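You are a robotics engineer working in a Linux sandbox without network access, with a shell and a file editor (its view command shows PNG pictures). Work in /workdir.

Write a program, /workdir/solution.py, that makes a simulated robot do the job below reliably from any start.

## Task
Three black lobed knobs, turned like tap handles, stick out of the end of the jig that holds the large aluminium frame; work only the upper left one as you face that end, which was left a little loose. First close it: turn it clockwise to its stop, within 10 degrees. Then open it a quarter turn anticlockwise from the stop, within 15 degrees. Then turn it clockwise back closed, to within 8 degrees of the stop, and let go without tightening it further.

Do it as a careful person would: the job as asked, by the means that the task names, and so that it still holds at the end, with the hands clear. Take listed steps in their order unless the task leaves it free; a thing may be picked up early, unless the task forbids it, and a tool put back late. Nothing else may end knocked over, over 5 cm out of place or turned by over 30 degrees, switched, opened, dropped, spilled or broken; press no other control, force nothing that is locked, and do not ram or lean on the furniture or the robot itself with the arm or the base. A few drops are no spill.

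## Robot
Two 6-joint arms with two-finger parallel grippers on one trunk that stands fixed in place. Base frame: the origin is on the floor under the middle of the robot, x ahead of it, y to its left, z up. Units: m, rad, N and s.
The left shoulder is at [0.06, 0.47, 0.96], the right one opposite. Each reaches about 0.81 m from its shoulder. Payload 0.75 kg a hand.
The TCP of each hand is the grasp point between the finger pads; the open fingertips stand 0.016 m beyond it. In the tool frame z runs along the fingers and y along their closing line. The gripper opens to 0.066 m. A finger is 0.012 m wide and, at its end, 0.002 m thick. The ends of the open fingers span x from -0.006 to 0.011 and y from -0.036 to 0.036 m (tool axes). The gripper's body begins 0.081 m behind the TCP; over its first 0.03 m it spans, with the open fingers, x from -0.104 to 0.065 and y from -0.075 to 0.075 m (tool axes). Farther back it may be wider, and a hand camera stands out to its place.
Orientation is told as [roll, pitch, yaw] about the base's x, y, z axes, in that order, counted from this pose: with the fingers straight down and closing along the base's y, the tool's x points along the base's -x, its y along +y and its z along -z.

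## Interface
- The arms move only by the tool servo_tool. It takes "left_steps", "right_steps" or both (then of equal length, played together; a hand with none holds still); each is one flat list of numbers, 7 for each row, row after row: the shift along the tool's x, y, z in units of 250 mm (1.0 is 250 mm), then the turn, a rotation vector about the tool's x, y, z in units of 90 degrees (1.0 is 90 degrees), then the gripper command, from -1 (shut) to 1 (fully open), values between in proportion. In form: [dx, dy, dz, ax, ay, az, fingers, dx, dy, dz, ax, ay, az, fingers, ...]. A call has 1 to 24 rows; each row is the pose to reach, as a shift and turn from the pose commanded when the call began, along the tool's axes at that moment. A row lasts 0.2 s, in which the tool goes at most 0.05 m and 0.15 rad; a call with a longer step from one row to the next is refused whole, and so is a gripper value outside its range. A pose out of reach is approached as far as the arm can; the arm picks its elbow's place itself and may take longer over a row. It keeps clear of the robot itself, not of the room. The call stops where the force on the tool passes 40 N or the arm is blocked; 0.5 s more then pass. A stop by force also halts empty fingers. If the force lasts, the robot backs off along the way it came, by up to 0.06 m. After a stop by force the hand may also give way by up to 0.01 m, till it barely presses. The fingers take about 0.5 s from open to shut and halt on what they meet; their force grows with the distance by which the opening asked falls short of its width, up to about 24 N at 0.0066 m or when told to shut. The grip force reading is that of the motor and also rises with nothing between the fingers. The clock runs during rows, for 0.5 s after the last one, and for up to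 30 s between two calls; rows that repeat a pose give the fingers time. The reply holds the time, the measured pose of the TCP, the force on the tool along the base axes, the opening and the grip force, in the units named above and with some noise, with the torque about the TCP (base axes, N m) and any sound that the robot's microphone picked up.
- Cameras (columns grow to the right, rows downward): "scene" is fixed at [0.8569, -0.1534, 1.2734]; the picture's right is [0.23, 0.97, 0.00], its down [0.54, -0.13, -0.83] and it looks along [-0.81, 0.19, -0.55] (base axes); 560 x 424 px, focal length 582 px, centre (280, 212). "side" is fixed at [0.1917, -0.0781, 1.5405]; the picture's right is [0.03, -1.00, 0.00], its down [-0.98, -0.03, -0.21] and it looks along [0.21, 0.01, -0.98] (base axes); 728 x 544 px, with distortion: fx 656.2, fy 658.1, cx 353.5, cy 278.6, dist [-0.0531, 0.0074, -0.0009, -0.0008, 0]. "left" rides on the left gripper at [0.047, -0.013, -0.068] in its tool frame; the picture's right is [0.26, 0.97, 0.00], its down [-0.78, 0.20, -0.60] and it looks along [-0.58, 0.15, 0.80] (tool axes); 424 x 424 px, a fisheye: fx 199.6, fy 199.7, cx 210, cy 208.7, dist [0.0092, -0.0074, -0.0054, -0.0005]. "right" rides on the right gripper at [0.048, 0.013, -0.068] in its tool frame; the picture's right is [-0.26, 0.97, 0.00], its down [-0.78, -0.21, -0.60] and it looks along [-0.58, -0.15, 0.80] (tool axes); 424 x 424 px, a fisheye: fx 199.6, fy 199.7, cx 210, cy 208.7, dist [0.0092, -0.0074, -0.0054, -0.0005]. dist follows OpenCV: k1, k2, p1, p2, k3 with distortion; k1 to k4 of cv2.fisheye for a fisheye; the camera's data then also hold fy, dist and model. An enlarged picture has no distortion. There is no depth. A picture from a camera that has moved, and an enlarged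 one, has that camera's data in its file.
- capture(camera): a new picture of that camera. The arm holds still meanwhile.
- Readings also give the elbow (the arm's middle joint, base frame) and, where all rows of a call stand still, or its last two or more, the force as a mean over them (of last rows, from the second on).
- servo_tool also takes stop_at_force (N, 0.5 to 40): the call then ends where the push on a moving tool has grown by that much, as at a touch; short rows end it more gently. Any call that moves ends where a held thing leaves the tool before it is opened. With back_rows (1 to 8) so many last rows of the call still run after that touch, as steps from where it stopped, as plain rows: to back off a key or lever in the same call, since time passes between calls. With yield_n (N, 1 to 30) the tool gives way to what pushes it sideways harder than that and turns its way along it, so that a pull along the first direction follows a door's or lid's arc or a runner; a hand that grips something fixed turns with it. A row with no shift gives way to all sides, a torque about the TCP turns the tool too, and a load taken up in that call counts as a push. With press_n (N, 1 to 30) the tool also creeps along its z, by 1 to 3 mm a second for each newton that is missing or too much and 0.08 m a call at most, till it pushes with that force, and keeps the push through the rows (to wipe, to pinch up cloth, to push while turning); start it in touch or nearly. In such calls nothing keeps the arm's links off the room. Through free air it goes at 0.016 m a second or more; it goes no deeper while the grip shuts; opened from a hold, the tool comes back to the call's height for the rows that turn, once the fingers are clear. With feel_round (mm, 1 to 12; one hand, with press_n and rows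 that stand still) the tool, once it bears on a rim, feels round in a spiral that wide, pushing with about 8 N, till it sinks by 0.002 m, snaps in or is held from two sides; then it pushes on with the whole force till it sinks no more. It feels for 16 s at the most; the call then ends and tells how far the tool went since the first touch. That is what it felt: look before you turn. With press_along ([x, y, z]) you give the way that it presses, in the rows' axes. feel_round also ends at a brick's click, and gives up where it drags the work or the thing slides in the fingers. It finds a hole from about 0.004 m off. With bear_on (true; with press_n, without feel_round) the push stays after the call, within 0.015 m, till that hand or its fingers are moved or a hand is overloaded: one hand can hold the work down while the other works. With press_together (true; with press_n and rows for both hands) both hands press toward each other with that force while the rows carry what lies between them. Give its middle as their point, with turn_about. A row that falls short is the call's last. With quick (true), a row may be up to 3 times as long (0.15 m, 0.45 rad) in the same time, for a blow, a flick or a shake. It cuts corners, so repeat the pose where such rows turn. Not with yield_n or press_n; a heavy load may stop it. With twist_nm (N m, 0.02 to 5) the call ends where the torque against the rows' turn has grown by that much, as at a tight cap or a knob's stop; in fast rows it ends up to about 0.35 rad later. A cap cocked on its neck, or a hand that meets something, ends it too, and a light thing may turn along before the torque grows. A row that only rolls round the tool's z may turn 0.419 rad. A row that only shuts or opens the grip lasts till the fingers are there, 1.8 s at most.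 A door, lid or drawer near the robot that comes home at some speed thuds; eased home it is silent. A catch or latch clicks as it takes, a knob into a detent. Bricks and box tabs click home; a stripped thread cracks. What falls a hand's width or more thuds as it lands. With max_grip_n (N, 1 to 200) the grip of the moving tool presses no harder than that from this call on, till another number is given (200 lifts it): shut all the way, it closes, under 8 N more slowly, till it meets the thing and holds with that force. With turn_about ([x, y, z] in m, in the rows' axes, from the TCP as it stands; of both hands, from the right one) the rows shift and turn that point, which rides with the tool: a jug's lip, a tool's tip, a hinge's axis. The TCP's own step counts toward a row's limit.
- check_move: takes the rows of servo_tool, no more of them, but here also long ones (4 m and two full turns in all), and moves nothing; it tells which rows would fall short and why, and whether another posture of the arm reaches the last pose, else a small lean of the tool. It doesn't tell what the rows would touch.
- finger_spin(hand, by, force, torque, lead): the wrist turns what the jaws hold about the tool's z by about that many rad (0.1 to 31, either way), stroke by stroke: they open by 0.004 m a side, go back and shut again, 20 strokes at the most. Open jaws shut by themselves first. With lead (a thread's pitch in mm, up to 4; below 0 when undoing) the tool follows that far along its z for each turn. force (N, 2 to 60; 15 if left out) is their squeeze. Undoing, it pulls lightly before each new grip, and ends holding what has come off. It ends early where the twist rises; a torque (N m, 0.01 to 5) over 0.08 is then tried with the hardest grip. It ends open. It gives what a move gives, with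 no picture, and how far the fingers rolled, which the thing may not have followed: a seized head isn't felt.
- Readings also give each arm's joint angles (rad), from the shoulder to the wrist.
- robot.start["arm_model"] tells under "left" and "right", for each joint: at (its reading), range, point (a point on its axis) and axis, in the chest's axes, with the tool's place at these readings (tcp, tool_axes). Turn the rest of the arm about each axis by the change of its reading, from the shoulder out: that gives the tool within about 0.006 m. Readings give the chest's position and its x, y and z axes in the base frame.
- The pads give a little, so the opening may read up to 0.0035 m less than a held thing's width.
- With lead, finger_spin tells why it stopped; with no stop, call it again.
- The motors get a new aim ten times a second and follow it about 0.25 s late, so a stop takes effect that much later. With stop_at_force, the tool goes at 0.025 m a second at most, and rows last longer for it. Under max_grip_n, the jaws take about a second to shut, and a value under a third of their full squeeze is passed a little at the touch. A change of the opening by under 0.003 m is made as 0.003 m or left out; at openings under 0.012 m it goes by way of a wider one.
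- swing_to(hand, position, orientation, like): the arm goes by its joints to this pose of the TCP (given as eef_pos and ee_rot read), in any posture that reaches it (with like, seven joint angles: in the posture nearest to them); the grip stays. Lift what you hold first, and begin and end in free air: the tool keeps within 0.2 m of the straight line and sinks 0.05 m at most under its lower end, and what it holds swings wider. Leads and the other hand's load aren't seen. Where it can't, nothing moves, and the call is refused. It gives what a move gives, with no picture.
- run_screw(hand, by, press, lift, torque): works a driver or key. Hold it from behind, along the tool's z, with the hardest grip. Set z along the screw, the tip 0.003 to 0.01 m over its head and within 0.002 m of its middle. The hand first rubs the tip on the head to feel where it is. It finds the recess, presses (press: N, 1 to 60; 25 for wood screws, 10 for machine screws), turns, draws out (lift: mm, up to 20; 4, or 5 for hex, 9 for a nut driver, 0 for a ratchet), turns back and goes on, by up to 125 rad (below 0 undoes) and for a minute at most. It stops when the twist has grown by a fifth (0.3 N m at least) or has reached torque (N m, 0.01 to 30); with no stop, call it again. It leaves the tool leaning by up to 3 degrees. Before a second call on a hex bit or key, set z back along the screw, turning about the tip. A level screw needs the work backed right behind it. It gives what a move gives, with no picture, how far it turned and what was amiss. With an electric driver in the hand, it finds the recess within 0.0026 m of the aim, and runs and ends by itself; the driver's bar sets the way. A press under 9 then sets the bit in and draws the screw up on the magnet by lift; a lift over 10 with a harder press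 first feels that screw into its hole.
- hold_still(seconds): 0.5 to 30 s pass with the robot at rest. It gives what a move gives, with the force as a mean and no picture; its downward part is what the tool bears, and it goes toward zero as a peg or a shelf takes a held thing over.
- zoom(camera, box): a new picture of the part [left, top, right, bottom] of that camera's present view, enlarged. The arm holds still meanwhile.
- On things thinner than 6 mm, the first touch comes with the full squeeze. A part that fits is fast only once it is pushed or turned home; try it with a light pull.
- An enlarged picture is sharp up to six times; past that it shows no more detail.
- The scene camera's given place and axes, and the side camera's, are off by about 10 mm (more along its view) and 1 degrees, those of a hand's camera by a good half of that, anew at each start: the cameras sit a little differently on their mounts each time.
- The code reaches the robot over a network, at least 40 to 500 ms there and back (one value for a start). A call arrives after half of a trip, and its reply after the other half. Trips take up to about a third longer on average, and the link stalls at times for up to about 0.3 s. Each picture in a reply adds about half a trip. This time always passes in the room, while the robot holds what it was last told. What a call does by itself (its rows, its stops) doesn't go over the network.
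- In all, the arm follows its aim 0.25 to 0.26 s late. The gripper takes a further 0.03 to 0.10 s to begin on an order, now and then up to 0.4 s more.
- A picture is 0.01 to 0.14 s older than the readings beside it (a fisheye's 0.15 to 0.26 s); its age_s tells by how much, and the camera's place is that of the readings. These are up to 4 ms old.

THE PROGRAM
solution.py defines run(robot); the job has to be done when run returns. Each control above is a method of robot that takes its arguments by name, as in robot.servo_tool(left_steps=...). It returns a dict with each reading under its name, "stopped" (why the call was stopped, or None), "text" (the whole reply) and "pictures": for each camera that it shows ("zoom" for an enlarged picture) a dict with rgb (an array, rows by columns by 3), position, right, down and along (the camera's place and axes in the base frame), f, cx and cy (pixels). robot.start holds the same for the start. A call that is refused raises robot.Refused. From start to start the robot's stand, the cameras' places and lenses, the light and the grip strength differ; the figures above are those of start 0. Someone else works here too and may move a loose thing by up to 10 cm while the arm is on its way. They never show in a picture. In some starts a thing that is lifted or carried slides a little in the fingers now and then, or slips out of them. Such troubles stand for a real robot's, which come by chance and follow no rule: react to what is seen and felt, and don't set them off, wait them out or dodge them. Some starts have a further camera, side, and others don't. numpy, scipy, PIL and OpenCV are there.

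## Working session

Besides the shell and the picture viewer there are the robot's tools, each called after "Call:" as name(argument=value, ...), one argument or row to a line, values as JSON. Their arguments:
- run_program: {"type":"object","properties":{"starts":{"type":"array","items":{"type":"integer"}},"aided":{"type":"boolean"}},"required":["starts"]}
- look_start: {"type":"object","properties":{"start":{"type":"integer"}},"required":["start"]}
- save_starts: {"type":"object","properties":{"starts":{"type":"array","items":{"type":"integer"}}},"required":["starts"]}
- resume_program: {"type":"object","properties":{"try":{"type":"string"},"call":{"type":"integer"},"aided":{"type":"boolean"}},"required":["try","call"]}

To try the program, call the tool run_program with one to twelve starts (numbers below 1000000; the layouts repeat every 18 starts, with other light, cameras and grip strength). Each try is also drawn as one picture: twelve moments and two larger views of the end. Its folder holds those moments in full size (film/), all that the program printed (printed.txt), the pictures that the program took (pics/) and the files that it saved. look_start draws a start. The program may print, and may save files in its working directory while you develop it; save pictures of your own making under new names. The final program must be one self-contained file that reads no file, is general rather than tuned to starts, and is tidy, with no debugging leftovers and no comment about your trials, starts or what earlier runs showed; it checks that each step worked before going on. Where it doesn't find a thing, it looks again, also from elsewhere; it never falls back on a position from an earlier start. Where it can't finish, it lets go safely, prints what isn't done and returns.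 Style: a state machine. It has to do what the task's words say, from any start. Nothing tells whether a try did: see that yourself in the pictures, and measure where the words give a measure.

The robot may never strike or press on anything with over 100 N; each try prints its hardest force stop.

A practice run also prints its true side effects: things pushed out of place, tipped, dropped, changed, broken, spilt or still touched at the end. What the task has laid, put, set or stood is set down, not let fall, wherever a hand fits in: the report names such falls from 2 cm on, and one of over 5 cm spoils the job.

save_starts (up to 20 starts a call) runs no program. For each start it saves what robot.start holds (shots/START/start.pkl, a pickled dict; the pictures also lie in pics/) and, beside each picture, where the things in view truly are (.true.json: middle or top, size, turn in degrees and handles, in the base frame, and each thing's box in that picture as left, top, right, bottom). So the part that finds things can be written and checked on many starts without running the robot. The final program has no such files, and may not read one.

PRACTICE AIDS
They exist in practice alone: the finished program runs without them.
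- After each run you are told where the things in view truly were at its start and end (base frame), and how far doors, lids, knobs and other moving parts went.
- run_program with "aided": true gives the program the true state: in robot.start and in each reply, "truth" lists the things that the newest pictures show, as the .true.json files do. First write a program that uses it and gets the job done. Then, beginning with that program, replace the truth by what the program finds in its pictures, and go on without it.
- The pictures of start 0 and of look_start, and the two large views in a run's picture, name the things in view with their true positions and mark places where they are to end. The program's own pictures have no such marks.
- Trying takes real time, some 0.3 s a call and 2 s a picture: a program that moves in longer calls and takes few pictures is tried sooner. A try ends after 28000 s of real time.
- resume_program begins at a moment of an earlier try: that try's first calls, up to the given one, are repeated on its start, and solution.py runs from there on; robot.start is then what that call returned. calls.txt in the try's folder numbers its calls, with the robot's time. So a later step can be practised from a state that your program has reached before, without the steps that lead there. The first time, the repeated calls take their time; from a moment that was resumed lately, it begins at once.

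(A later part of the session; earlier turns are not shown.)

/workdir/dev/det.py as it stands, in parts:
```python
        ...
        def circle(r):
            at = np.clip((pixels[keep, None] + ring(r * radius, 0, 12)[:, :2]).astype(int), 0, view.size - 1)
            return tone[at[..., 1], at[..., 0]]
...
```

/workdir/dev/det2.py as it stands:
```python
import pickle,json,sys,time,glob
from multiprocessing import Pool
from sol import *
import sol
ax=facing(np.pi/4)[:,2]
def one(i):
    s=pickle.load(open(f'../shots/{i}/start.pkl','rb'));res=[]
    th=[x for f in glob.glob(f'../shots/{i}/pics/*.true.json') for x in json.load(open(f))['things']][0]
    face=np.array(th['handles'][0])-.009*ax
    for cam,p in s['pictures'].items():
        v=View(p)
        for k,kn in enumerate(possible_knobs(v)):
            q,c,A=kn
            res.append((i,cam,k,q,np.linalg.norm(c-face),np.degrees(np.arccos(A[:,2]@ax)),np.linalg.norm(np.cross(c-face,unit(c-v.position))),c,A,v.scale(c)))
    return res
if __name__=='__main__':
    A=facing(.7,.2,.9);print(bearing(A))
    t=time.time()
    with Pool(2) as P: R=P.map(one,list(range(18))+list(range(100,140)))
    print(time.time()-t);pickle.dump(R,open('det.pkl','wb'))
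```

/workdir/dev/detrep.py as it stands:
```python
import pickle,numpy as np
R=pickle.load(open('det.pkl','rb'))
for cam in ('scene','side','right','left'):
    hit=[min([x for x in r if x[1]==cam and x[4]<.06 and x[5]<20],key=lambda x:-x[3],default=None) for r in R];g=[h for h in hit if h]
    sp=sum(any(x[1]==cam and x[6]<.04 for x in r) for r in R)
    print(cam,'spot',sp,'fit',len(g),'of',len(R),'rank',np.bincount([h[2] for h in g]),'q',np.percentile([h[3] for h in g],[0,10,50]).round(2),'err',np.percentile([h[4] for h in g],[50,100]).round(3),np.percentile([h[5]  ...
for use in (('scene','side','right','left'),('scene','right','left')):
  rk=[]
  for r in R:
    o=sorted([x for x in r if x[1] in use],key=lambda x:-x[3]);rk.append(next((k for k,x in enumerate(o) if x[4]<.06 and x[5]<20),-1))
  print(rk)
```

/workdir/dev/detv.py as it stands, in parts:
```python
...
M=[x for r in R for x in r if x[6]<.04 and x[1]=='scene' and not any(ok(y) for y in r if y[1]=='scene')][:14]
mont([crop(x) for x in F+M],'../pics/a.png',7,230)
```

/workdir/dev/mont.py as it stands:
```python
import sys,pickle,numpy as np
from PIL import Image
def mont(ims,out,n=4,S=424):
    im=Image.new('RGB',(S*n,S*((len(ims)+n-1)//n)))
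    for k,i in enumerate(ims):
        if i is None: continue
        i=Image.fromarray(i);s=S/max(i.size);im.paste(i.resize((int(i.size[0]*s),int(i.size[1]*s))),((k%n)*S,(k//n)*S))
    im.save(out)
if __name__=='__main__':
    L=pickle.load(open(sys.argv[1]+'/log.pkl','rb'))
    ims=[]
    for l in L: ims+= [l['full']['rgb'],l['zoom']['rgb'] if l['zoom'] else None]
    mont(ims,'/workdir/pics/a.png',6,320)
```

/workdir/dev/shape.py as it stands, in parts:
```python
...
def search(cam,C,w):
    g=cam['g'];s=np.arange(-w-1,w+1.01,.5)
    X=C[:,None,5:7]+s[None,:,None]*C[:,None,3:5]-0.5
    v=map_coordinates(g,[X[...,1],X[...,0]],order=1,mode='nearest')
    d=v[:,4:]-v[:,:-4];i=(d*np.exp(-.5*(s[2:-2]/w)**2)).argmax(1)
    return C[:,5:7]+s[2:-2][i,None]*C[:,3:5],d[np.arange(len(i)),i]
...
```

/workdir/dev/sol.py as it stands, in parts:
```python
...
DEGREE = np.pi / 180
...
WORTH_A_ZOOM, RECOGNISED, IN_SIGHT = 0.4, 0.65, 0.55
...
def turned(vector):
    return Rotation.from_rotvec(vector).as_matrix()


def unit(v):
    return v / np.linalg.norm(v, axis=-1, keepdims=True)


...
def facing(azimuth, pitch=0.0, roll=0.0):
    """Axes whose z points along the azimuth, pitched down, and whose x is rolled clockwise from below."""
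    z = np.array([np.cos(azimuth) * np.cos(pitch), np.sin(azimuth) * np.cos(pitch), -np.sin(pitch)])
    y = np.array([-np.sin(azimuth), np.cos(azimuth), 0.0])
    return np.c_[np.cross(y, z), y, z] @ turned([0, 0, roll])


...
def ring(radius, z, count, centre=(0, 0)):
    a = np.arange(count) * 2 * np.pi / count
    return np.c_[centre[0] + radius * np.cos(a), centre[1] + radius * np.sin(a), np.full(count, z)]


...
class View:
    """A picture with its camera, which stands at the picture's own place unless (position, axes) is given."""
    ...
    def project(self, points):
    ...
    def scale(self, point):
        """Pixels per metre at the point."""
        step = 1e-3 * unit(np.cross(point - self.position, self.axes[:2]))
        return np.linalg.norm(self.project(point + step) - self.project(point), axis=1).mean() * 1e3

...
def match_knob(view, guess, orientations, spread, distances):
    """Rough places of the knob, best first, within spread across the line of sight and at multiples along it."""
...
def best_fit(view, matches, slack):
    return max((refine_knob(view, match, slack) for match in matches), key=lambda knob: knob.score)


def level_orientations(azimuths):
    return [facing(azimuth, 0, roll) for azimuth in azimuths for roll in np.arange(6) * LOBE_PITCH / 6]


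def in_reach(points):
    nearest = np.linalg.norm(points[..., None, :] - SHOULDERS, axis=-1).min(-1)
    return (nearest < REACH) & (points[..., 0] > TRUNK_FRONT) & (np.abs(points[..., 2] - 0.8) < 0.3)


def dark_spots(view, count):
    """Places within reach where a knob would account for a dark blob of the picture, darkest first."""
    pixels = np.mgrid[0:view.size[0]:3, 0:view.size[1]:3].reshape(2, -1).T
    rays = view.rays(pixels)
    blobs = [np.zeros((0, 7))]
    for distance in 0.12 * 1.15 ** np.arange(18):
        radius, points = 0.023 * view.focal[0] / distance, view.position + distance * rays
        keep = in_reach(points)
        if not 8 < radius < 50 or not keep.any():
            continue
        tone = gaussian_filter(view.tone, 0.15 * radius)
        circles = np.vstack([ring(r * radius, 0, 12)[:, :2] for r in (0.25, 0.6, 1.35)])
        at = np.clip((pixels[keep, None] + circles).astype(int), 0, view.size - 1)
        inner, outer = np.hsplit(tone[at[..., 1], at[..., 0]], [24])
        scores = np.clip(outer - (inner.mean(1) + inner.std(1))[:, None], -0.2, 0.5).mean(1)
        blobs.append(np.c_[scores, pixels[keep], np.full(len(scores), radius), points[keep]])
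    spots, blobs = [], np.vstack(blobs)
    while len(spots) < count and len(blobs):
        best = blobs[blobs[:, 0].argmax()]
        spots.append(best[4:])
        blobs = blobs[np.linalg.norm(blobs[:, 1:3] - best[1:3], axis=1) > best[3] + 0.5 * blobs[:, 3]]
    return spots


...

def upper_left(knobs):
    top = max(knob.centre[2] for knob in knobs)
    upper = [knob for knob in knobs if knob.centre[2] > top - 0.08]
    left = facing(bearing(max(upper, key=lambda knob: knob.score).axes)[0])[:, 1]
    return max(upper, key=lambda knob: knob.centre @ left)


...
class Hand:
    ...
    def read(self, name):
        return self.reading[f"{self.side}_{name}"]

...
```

View /workdir/runs/012_start103/film.png

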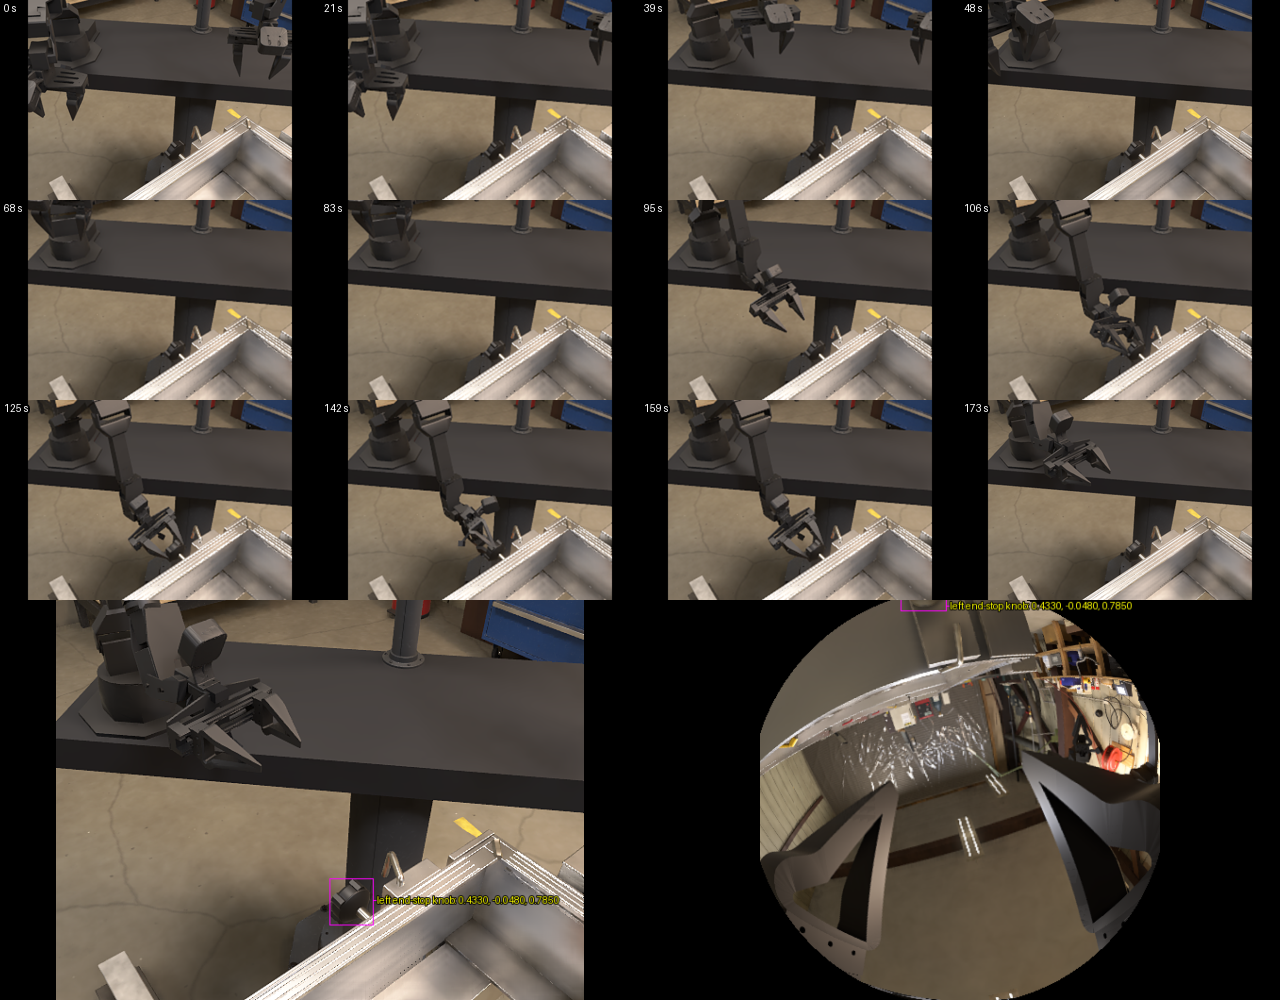

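```bash
cd /workdir; ls runs/012_start103/pics | grep png | tr '\n' ' '; cat > dev/sv.py <<'EOF'
import sys,glob,json,re
from sol import *
from mont import mont
from PIL import Image
ims=[]
for d in sys.argv[1:]:
    face=np.array([float(x) for x in re.search(r'face \[(.*)\]',open(d+'/log.txt').readline()).group(1).split()])/1e3
    for cam in ('right','left','side'):
        fs=sorted(glob.glob(f'{d}/pics/*_{cam}.png'))[:4]
        for f in fs:
            p=json.load(open(f[:-3]+'json'));p['rgb']=np.array(Image.open(f).convert('RGB'));v=View(p)
            im=(255*(p['rgb']/255.)**.7).astype('uint8').copy();u=v.project(face+.01*facing(np.pi/4)[:,2]);cv2.circle(im,tuple(int(x) for x in u),int(.06*v.scale(face)),(0,255,0),1)
            ims.append(im)
        ims+=[None]*(4-len(fs))
mont(ims,'/workdir/pics/a.png',4,424)
EOF
cd dev; python3 sv.py ../runs/012_start103
```

```text
000_left.png 000_right.png 000_scene.png 000_side.png 001_zoom.png 003_zoom.png 004_zoom.png 005_zoom.png 006_zoom.png 007_zoom.png 013_scene.png 014_right.png 015_left.png 016_side.png 017_zoom.png 019_zoom.png 020_zoom.png 021_zoom.png 022_zoom.png 023_zoom.png 029_scene.png 030_right.png 031_left.png 032_side.png 033_zoom.png 035_zoom.png 036_zoom.png 037_zoom.png 038_zoom.png 039_zoom.png 043_scene.png 044_right.png 045_left.png 046_side.png 047_zoom.png 049_zoom.png 050_zoom.png 051_zoom.png 052_zoom.png 054_zoom.png 057_zoom.png 061_zoom.png 064_zoom.png 066_zoom.png 068_zoom.png 071_zoom.png 073_zoom.png 076_zoom.png 078_zoom.png 081_zoom.png 084_zoom.png 087_zoom.png 089_zoom.png 091_zoom.png 095_zoom.png 098_zoom.png 100_zoom.png 102_zoom.png 114_zoom.png 
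```

View /workdir/pics/a.png

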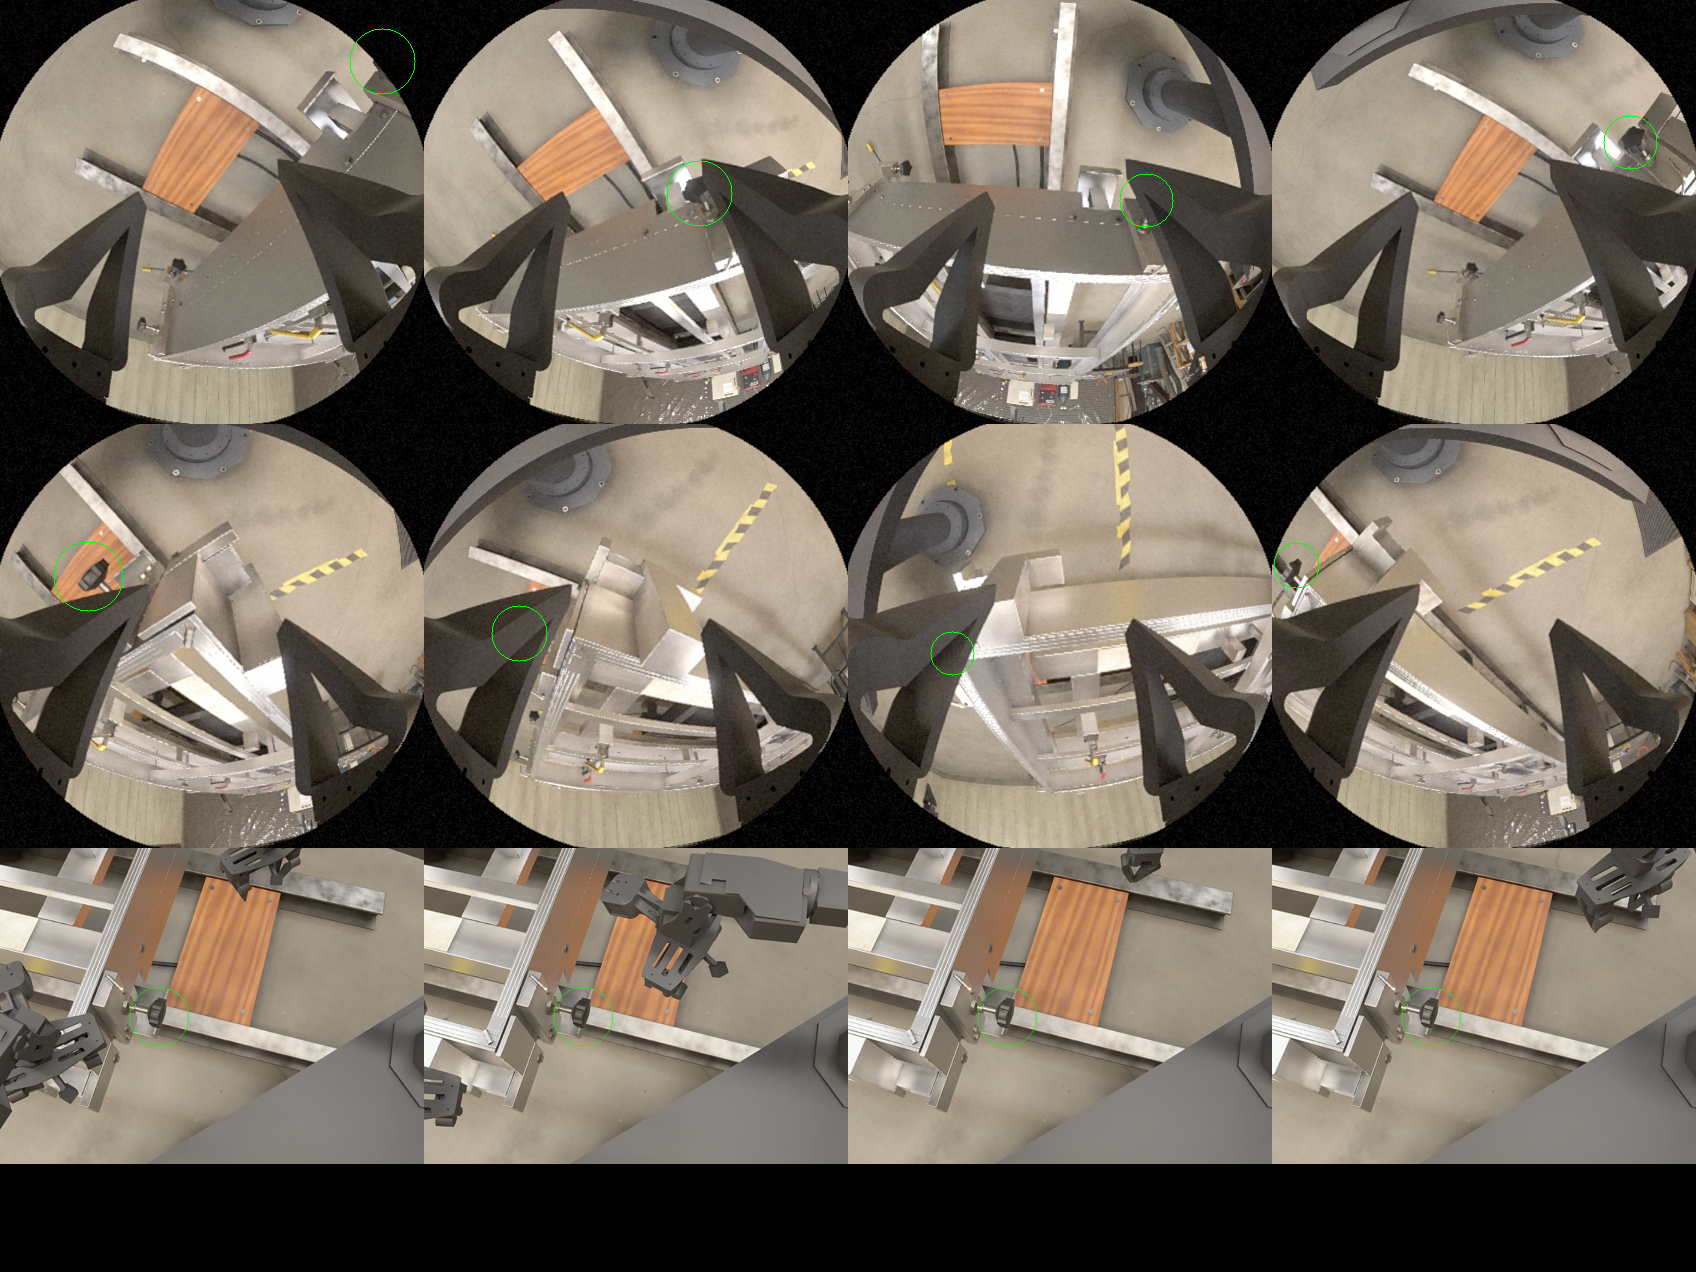

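Call:
save_starts(
  starts=[140,141,142,143,144,145,146,147,148,149,150,151,152,153,154,155,156,157,158,159],
)

```text
shots/140: start.pkl, pics/000_scene.true.json, pics/000_right.true.json, pics/000_left.true.json, pics/000_side.true.json
shots/141: start.pkl, pics/000_scene.true.json, pics/000_right.true.json, pics/000_left.true.json, pics/000_side.true.json
shots/142: start.pkl, pics/000_scene.true.json, pics/000_right.true.json, pics/000_left.true.json, pics/000_side.true.json
shots/143: start.pkl, pics/000_scene.true.json, pics/000_right.true.json, pics/000_left.true.json, pics/000_side.true.json
shots/144: start.pkl, pics/000_scene.true.json, pics/000_right.true.json, pics/000_left.true.json, pics/000_side.true.json
shots/145: start.pkl, pics/000_scene.true.json, pics/000_right.true.json, pics/000_left.true.json, pics/000_side.true.json
shots/146: start.pkl, pics/000_scene.true.json, pics/000_right.true.json, pics/000_left.true.json, pics/000_side.true.json
shots/147: start.pkl, pics/000_scene.true.json, pics/000_right.true.json, pics/000_left.true.json, pics/000_side.true.json
shots/148: start.pkl, pics/000_scene.true.json, pics/000_right.true.json, pics/000_left.true.json, pics/000_side.true.json
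shots/149: start.pkl, pics/000_scene.true.json, pics/000_right.true.json, pics/000_left.true.json, pics/000_side.true.json
shots/150: start.pkl, pics/000_scene.true.json, pics/000_right.true.json, pics/000_left.true.json, pics/000_side.true.json
shots/151: start.pkl, pics/000_scene.true.json, pics/000_right.true.json, pics/000_left.true.json, pics/000_side.true.json
shots/152: start.pkl, pics/000_scene.true.json, pics/000_right.true.json, pics/000_left.true.json, pics/000_side.true.json
shots/153: start.pkl, pics/000_scene.true.json, pics/000_right.true.json, pics/000_left.true.json, pics/000_side.true.json
shots/154: start.pkl, pics/000_scene.true.json, pics/000_right.true.json, pics/000_left.true.json, pics/000_side.true.json
shots/155: start.pkl, pics/000_scene.true.json, pics/000_right.true.json, pics/000_left.true.json, pics/000_side.true.json
shots/156: start.pkl, pics/000_scene.true.json, pics/000_right.true.json, pics/000_left.true.json, pics/000_side.true.json
shots/157: start.pkl, pics/000_scene.true.json, pics/000_right.true.json, pics/000_left.true.json, pics/000_side.true.json
shots/158: start.pkl, pics/000_scene.true.json, pics/000_right.true.json, pics/000_left.true.json, pics/000_side.true.json
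shots/159: start.pkl, pics/000_scene.true.json, pics/000_right.true.json, pics/000_left.true.json, pics/000_side.true.json
```

Call:
save_starts(
  starts=[160,161,162,163,164,165,166,167,168,169,170,171,172,173,174,175,176,177,178,179],
)

```text
shots/160: start.pkl, pics/000_scene.true.json, pics/000_right.true.json, pics/000_left.true.json, pics/000_side.true.json
shots/161: start.pkl, pics/000_scene.true.json, pics/000_right.true.json, pics/000_left.true.json, pics/000_side.true.json
shots/162: start.pkl, pics/000_scene.true.json, pics/000_right.true.json, pics/000_left.true.json, pics/000_side.true.json
shots/163: start.pkl, pics/000_scene.true.json, pics/000_right.true.json, pics/000_left.true.json, pics/000_side.true.json
shots/164: start.pkl, pics/000_scene.true.json, pics/000_right.true.json, pics/000_left.true.json, pics/000_side.true.json
shots/165: start.pkl, pics/000_scene.true.json, pics/000_right.true.json, pics/000_left.true.json, pics/000_side.true.json
shots/166: start.pkl, pics/000_scene.true.json, pics/000_right.true.json, pics/000_left.true.json, pics/000_side.true.json
shots/167: start.pkl, pics/000_scene.true.json, pics/000_right.true.json, pics/000_left.true.json, pics/000_side.true.json
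shots/168: start.pkl, pics/000_scene.true.json, pics/000_right.true.json, pics/000_left.true.json, pics/000_side.true.json
shots/169: start.pkl, pics/000_scene.true.json, pics/000_right.true.json, pics/000_left.true.json, pics/000_side.true.json
shots/170: start.pkl, pics/000_scene.true.json, pics/000_right.true.json, pics/000_left.true.json, pics/000_side.true.json
shots/171: start.pkl, pics/000_scene.true.json, pics/000_right.true.json, pics/000_left.true.json, pics/000_side.true.json
shots/172: start.pkl, pics/000_scene.true.json, pics/000_right.true.json, pics/000_left.true.json, pics/000_side.true.json
shots/173: start.pkl, pics/000_scene.true.json, pics/000_right.true.json, pics/000_left.true.json, pics/000_side.true.json
shots/174: start.pkl, pics/000_scene.true.json, pics/000_right.true.json, pics/000_left.true.json, pics/000_side.true.json
shots/175: start.pkl, pics/000_scene.true.json, pics/000_right.true.json, pics/000_left.true.json, pics/000_side.true.json
shots/176: start.pkl, pics/000_scene.true.json, pics/000_right.true.json, pics/000_left.true.json, pics/000_side.true.json
shots/177: start.pkl, pics/000_scene.true.json, pics/000_right.true.json, pics/000_left.true.json, pics/000_side.true.json
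shots/178: start.pkl, pics/000_scene.true.json, pics/000_right.true.json, pics/000_left.true.json, pics/000_side.true.json
shots/179: start.pkl, pics/000_scene.true.json, pics/000_right.true.json, pics/000_left.true.json, pics/000_side.true.json
```

```bash
cd /workdir/dev; cat > spots.py <<'EOF'
import pickle,json,sys,time,glob,os
from multiprocessing import Pool
from sol import *
ax=facing(np.pi/4)[:,2]
def load(i):
    s=pickle.load(open(f'../shots/{i}/start.pkl','rb'))
    th=[x for f in glob.glob(f'../shots/{i}/pics/*.true.json') for x in json.load(open(f))['things']][0]
    boxes={}
    for f in glob.glob(f'../shots/{i}/pics/*.true.json'):
        t=json.load(open(f))['things']
        if t: boxes[os.path.basename(f)[4:-10]]=t[0].get('box')
    return s,np.array(th['handles'][0])-.009*ax,boxes
IDS=sorted(int(os.path.basename(d)) for d in glob.glob('../shots/*') if os.path.basename(d).isdigit())
def spots2(view,count,R=0.028,ratio=.55,outer_k=1.25,clip=.5,inner_k=(0.3,0.7),stdk=1,lo=-0.2,step=3):
    pixels = np.mgrid[0:view.size[0]:step, 0:view.size[1]:step].reshape(2, -1).T
    rays = view.rays(pixels)
    blobs = [np.zeros((0, 7))]
    shapes=[np.eye(2)]+[np.diag([1,ratio])@turned([0,0,a])[:2,:2] for a in np.arange(6)*np.pi/6]
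    for distance in 0.12 * 1.15 ** np.arange(18):
        radius, points = R * view.focal[0] / distance, view.position + distance * rays
        keep = in_reach(points)
        if not 9 < radius < 55 or not keep.any(): continue
        tone = gaussian_filter(view.tone, 0.1 * radius)
        best=np.full(keep.sum(),-9.)
        for S in shapes:
            circles = np.vstack([ring(r * radius, 0, n)[:, :2] for r,n in ((inner_k[0],4),(inner_k[1],12),(outer_k,16))])@S
            at = np.clip((pixels[keep, None] + circles).astype(int), 0, view.size - 1)
            inner, outer = np.hsplit(tone[at[..., 1], at[..., 0]], [16])
            best=np.maximum(best,np.clip(outer - (inner.mean(1) + stdk*inner.std(1))[:, None], lo, clip).mean(1))
        blobs.append(np.c_[best, pixels[keep], np.full(len(best), radius), points[keep]])
    spots, blobs = [], np.vstack(blobs)
    blobs=blobs[blobs[:,0]>0]
    while len(spots) < count and len(blobs):
        best = blobs[blobs[:, 0].argmax()]
        spots.append(best[4:])
        blobs = blobs[np.linalg.norm(blobs[:, 1:3] - best[1:3], axis=1) > 0.7*best[3] + 0.3 * blobs[:, 3]]
    return spots
V={'old':lambda v:dark_spots(v,25),'ell':lambda v:spots2(v,25)}
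def one(i):
    s,face,boxes=load(i);res=[]
    for cam,p in s['pictures'].items():
        v=View(p)
        for name,f in V.items():
            t=time.time();sp=f(v);t=time.time()-t
            m=face+.012*ax
            e=[np.linalg.norm(np.cross(x-m,unit(x-v.position))) for x in sp]
            k=next((k for k,x in enumerate(e) if x<.04),99)
            res.append((i,cam,name,k,t,np.linalg.norm(sp[k]-v.position)/np.linalg.norm(m-v.position) if k<99 else 0,cam in boxes))
    return res
if __name__=='__main__':
    with Pool(2) as P: R=sum(P.map(one,IDS),[])
    pickle.dump(R,open('spots.pkl','wb'))
    for name in V:
        for cam in ('scene','side','right','left'):
            r=[x for x in R if x[1]==cam and x[2]==name];k=np.array([x[3] for x in r]);d=[x[5] for x in r if x[3]<10]
            print(name,cam,len(r),'vis',sum(x[6] for x in r),[int((k<n).sum()) for n in (1,3,6,10,15,25)],'t %.2f'%np.mean([x[4] for x in r]),np.percentile(d,[2,10,50,90,98]).round(2))
EOF
ls ../shots | wc -l
```

```text
98
```

```bash
cd /workdir/dev; OMP_NUM_THREADS=1 timeout 578 python3 spots.py
```

```text
old scene 98 vis 98 [40, 51, 62, 77, 88, 92] t 0.38 [0.6  0.73 0.88 1.43 1.48]
old side 98 vis 98 [31, 59, 80, 87, 95, 97] t 0.47 [0.72 0.77 0.83 0.95 0.99]
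old right 98 vis 98 [4, 76, 78, 80, 82, 87] t 0.46 [0.8  0.85 0.95 1.4  1.6 ]
old left 98 vis 98 [13, 39, 56, 69, 76, 83] t 0.45 [0.74 0.79 0.89 1.87 2.09]
ell scene 98 vis 98 [44, 57, 70, 84, 92, 95] t 0.91 [0.49 0.71 0.83 1.42 1.47]
ell side 98 vis 98 [55, 83, 89, 94, 97, 98] t 1.14 [0.71 0.74 0.82 0.88 0.97]
ell right 98 vis 98 [62, 73, 78, 81, 83, 92] t 1.25 [0.6  0.81 1.07 1.28 1.61]
ell left 98 vis 98 [23, 53, 66, 70, 73, 85] t 1.22 [0.71 0.74 0.82 1.8  2.08]
```

```bash
cd /workdir/dev; cat > det3.py <<'EOF'
from spots import *
AZ=np.arange(-75, 76, 15) * DEGREE
def pk(view):
    coarse=[facing(a,0,r) for a in AZ for r in (0,LOBE_PITCH/2)]
    sp=spots2(view,15,R=0.031,outer_k=1.2)
    q=[match_knob(view,s,coarse,0.015,1.1**np.arange(-4,4))[0] for s in sp]
    order=np.argsort([-k.score for k in q]);res=[]
    for r,j in enumerate(order[:5]):
        k=q[j]
        f=best_fit(view,match_knob(view,k.centre,level_orientations(AZ),0.0045,1.05**np.arange(-2,3))[:3],0.15)
        res.append((r,j,k.score,f))
    return res
def one(i):
    s,face,_=load(i);res=[]
    for cam,p in s['pictures'].items():
        v=View(p)
        for r,j,cs,(q,c,A) in pk(v):
            if in_reach(c): res.append((i,cam,r,q,np.linalg.norm(c-face),np.degrees(np.arccos(A[:,2]@ax)),np.linalg.norm(np.cross(c-face,unit(c-v.position))),c,A,v.scale(c),j,cs))
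    return res
if __name__=='__main__':
    t=time.time()
    with Pool(2) as P: R=P.map(one,IDS)
    print(time.time()-t);pickle.dump(R,open('det.pkl','wb'))
EOF
sed -i 's/x\[4\]<.06/x[4]<.08/g' detrep.py
OMP_NUM_THREADS=1 python3 det3.py; python3 detrep.py
```

```text
Still running in the background as job /tmp/bash_jobs.1000/036c6c37da01 (pid 3212).
```

```bash
cat /tmp/bash_jobs.1000/036c6c37da01/std*; cd /workdir/dev; python3 - <<'EOF'
import pickle,numpy as np
R=pickle.load(open('det.pkl','rb'))
ok=lambda x:x[4]<.08 and x[5]<20
for use in (('scene','side','right','left'),('scene','right','left')):
    print(np.bincount([len({x[1] for x in r if ok(x) and x[1] in use}) for r in R]))
print(np.bincount([x[10] for r in R for x in r if ok(x)]))
F=[x for r in R for x in r if not ok(x)]
print([(x[0],x[1],round(x[3],2),x[7].round(2).tolist(),int(x[9])) for x in sorted(F,key=lambda x:-x[3])[:14]])
EOF
python3 - <<'EOF'
import sys;sys.path.insert(0,'/workdir/dev')
import os;os.chdir('/workdir/dev')
from spots import *
from mont import mont
R=pickle.load(open('det.pkl','rb'));ims=[]
ok=lambda x:x[4]<.08 and x[5]<20
for i,r in zip(IDS,R):
    s,face,_=load(i)
    for cam in ('scene','side'):
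        if not any(ok(x) and x[1]==cam for x in r):
            p=s['pictures'][cam];v=View(p);b=v.box(face+.012*ax,.08)
            im=cv2.resize((255*(p['rgb'][b[1]:b[3],b[0]:b[2]]/255.)**.6).astype('uint8'),(170,170),interpolation=cv2.INTER_CUBIC)
            cv2.putText(im,f'{i} {cam}',(3,14),0,.5,(255,255,0),1);ims.append(im)
mont(ims[:50],'../pics/a.png',10,170)
EOF
```

```text
1065.1187181472778
scene spot 65 fit 57 of 98 rank [52  0  2  3] q [0.5  0.71 0.87] err [0.019 0.072] [ 1.5 17.6] false q [0.64 0.65 0.65 0.65 0.66 0.71]
side spot 96 fit 95 of 98 rank [95] q [0.77 0.84 0.9 ] err [0.013 0.055] [0.8 7.8] false q [0.64 0.64 0.65 0.65 0.71 0.76]
right spot 61 fit 49 of 98 rank [12 13  9 10  5] q [0.62 0.7  0.78] err [0.016 0.034] [2.9 5.7] false q [0.67 0.69 0.69 0.7  0.7  0.72]
left spot 61 fit 59 of 98 rank [53  4  1  0  1] q [0.65 0.83 0.88] err [0.016 0.069] [ 3.4 11.3] false q [0.67 0.68 0.7  0.71 0.72 0.72]
[0, 0, 0, 0, 0, 0, 0, 0, 0, 0, 0, 0, 0, 0, 0, 0, 0, 0, -1, 0, 0, 0, 0, 0, 0, 0, 0, 0, 0, 0, 0, 0, 0, 0, 0, 0, 0, 0, 0, 0, 0, 0, 0, 0, 0, 0, 0, 0, 0, 0, 0, 0, 0, 0, 0, 0, 0, 0, 0, 0, 0, 0, 0, 0, 0, 0, 0, 0, 0, 0, 0, 0, 0, 0, 0, 0, 0, 0, 0, 0, 0, 0, 0, 0, 0, 0, 0, 0, 0, 0, 0, 0, 0, 0, 0, 0, 0, 0]
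[0, 0, 0, 0, 0, 0, 0, 0, 0, 0, 0, 0, 0, 0, 0, 0, 0, 0, -1, 0, 0, 0, 0, 0, 0, 0, 0, 0, 0, 0, 0, 0, 0, 0, 0, 0, 0, 0, 0, 0, 0, 0, 0, 0, 0, 0, 0, 0, 0, -1, 0, 0, 0, 0, 0, 0, 0, 0, 0, 0, -1, 0, 0, 0, 0, 0, 0, 0, 0, 0, 0, 0, 0, 0, 0, 0, -1, 0, 0, 0, 0, 0, 0, 0, 0, 0, -1, 0, 0, 0, 0, 0, 0, -1, 0, 0, 0, 0]
[ 1  6 37 36 18]
[ 6 38 35 19]
[160  54  15   7   4   4   1   3   3   2   0   2   2   2   1]
[(121, 'side', 0.76, [0.44, -0.07, 0.69], 789), (8, 'left', 0.72, [0.67, 0.42, 0.93], 405), (113, 'left', 0.72, [0.59, -0.18, 0.58], 336), (13, 'right', 0.72, [0.63, -0.61, 0.63], 355), (154, 'left', 0.71, [0.62, 0.8, 0.86], 270), (148, 'scene', 0.71, [0.7, -0.74, 0.64], 435), (10, 'side', 0.71, [0.43, 0.06, 0.57], 759), (6, 'right', 0.7, [0.74, -0.59, 0.64], 321), (112, 'right', 0.7, [0.61, -0.52, 0.62], 346), (148, 'left', 0.7, [0.62, 0.27, 0.74], 397), (167, 'right', 0.69, [0.5, -0.36, 0.71], 407), (128, 'right', 0.69, [0.7, -0.56, 0.56], 283), (143, 'left', 0.68, [0.65, 0.21, 0.77], 414), (5, 'right', 0.67, [0.64, -0.44, 0.69], 375)]
```

View /workdir/pics/a.png

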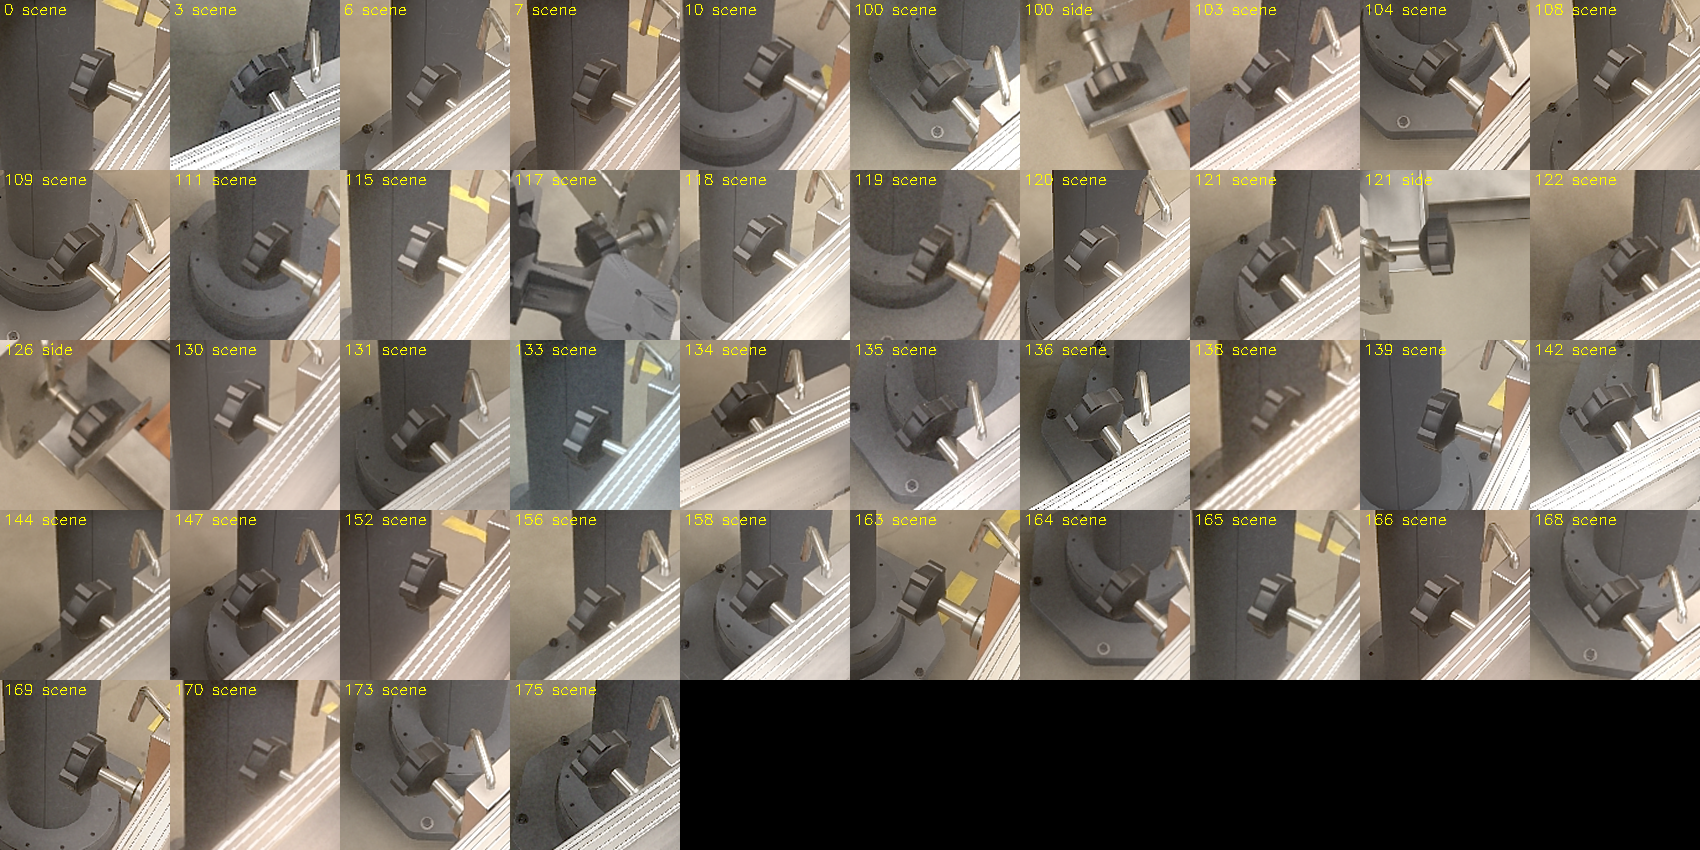

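```bash
cd /workdir; python3 - <<'EOF'
s=open('dev/sol.py').read()
a=s.index('def dark_spots');b=s.index('def upper_left')
s=s[:a]+'''def blob_scores(view, pixels, radius):
    """How much darker than its surroundings a disc, or an oval at any slant, is round each pixel."""
    tone = gaussian_filter(view.tone, 0.1 * radius)
    probes = radius * np.vstack([ring(0.3, 0, 4), ring(0.7, 0, 12), ring(1.25, 0, 16)])
    shapes = [probes] + [probes * [1, 0.55, 1] @ turned([0, 0, slant]) for slant in np.arange(6) * np.pi / 6]
    scores = []
    for shape in shapes:
        at = np.clip((pixels[:, None] + shape[:, :2]).astype(int), 0, view.size - 1)
        inner, outer = np.hsplit(tone[at[..., 1], at[..., 0]], 2)
        scores.append(np.clip(outer - (inner.mean(1) + inner.std(1))[:, None], -0.2, 0.5).mean(1))
    return np.max(scores, axis=0)


def dark_spots(view, count):
    """Places within reach where a knob would account for a dark blob of the picture, best first."""
    pixels = np.mgrid[0:view.size[0]:3, 0:view.size[1]:3].reshape(2, -1).T
    rays = view.rays(pixels)
    blobs = [np.zeros((0, 7))]
    for radius in 11 * 1.15 ** np.arange(12):
        points = view.position + rays * 0.03 * view.focal[0] / radius
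        keep = in_reach(points)
        blobs.append(np.c_[blob_scores(view, pixels[keep], radius), pixels[keep], np.full(keep.sum(), radius), points[keep]])
    spots, blobs = [], np.vstack(blobs)
    while len(spots) < count and len(blobs):
        best = blobs[blobs[:, 0].argmax()]
        spots.append(best[4:])
        blobs = blobs[np.linalg.norm(blobs[:, 1:3] - best[1:3], axis=1) > 0.7 * best[3] + 0.3 * blobs[:, 3]]
    return spots


def possible_knobs(view):
    orientations = level_orientations(np.arange(-75, 76, 15) * DEGREE)
    fits = [best_fit(view, match_knob(view, spot, orientations, 0.012, 1.09 ** np.arange(-4, 5))[:4], 0.15)
            for spot in dark_spots(view, 6)]
    return [knob for knob in fits if knob.score > WORTH_A_ZOOM and in_reach(knob.centre)]


'''+s[b:]
s=s.replace("(np.abs(points[..., 2] - 0.8) < 0.3)","(points[..., 2] > 0.5) & (points[..., 2] < 1.0)")
open('dev/sol.py','w').write(s)
EOF
cd dev; sed -i 's/list(range(18))+list(range(100,140))/list(range(18))+list(range(100,180))/' det2.py; OMP_NUM_THREADS=1 python3 det2.py; python3 detrep.py
```

```text
(np.float64(0.7), np.float64(0.19999999999999998), np.float64(0.9000000000000001))
Still running in the background as job /tmp/bash_jobs.1000/bf4b67007e1e (pid 3533).
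```

```bash
cat /tmp/bash_jobs.1000/bf4b67007e1e/std*; cd /workdir/dev; python3 - <<'EOF'
import pickle,numpy as np
R=pickle.load(open('det.pkl','rb'))
ok=lambda x:x[4]<.08 and x[5]<20
for use in (('scene','side','right','left'),('scene','right','left')):
    print(np.bincount([len({x[1] for x in r if ok(x) and x[1] in use}) for r in R]),[r[0][0] for r in R if not any(ok(x) and x[1] in use for x in r)])
F=[x for r in R for x in r if not ok(x)]
print([(x[0],x[1],round(x[3],2),x[7].round(2).tolist(),int(x[9]),int(x[5])) for x in sorted(F,key=lambda x:-x[3])[:14]])
EOF
```

```text
(np.float64(0.7), np.float64(0.19999999999999998), np.float64(0.9000000000000001))
788.0485846996307
scene spot 64 fit 54 of 98 rank [50  3  1] q [0.62 0.74 0.88] err [0.019 0.064] [ 1.6 10.4] false q [0.63 0.63 0.63 0.64 0.66 0.69]
side spot 90 fit 89 of 98 rank [75  9  4  0  1] q [0.78 0.85 0.9 ] err [0.013 0.055] [0.8 7.8] false q [0.61 0.62 0.63 0.65 0.71 0.77]
right spot 77 fit 65 of 98 rank [59  4  2] q [0.61 0.65 0.78] err [0.015 0.034] [2.9 5.7] false q [0.66 0.66 0.66 0.67 0.68 0.69]
left spot 57 fit 55 of 98 rank [24 26  4  1] q [0.76 0.83 0.88] err [0.015 0.069] [3.3 7.2] false q [0.62 0.64 0.64 0.66 0.68 0.79]
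[0, 0, 0, 0, 0, 0, 0, 0, 0, 0, 0, 0, 0, 0, 0, 0, 0, 0, -1, 0, 0, 0, 0, 0, 0, 0, 0, 0, 0, 0, 0, 0, 0, 0, 0, 0, 0, 0, 0, 0, 0, 0, 0, 0, 0, 0, 0, 0, 0, 0, 0, 0, 0, 0, 0, 0, 0, 0, 0, 0, 0, 0, 0, 0, 0, 0, 0, 0, 0, 0, 0, 0, 0, 0, 0, 0, 0, 0, 0, 0, 0, 0, 0, 0, 0, 0, 0, 0, 0, 0, 0, 0, 0, 0, 0, 0, 0, 0]
[0, 0, 0, 0, 0, 0, 0, 0, 0, 0, 0, 0, 0, 0, 0, 0, 0, 0, -1, 0, 0, 0, 0, 0, 0, 0, 0, -1, 0, 0, 0, 0, 0, 0, 0, 0, 0, 0, 0, 0, 0, 0, 0, 0, 0, 0, 0, 0, 0, 0, 0, 0, 0, 0, 0, 0, 0, 0, 0, 0, 0, 0, 0, 0, 0, 0, 0, 0, 0, 0, 0, 0, 0, 0, 0, 0, -1, 0, 0, 0, 0, 0, 0, 0, 0, 0, -1, 0, 0, 0, 0, 0, 0, 0, 0, 0, 0, 0]
[ 1  7 36 32 22] [100]
[ 4 37 34 23] [100, 109, 158, 168]
[(114, 'left', 0.79, [0.45, -0.04, 0.74], 561, 23), (121, 'side', 0.77, [0.44, -0.07, 0.69], 789, 10), (10, 'side', 0.71, [0.43, 0.06, 0.57], 759, 51), (167, 'right', 0.69, [0.49, -0.36, 0.71], 411, 12), (116, 'scene', 0.69, [0.27, -0.24, 0.8], 842, 136), (127, 'left', 0.68, [0.5, -0.24, 0.58], 289, 25), (146, 'right', 0.68, [0.66, -0.54, 0.6], 304, 9), (5, 'right', 0.67, [0.64, -0.44, 0.68], 374, 16), (10, 'scene', 0.66, [0.39, -0.01, 0.73], 785, 10), (13, 'right', 0.66, [0.63, -0.62, 0.63], 352, 14), (7, 'left', 0.66, [0.61, -0.01, 0.61], 417, 25), (108, 'right', 0.66, [0.57, -0.44, 0.8], 485, 16), (122, 'right', 0.66, [0.65, -0.49, 0.69], 386, 15), (4, 'right', 0.65, [0.65, -0.56, 0.57], 287, 19)]
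```

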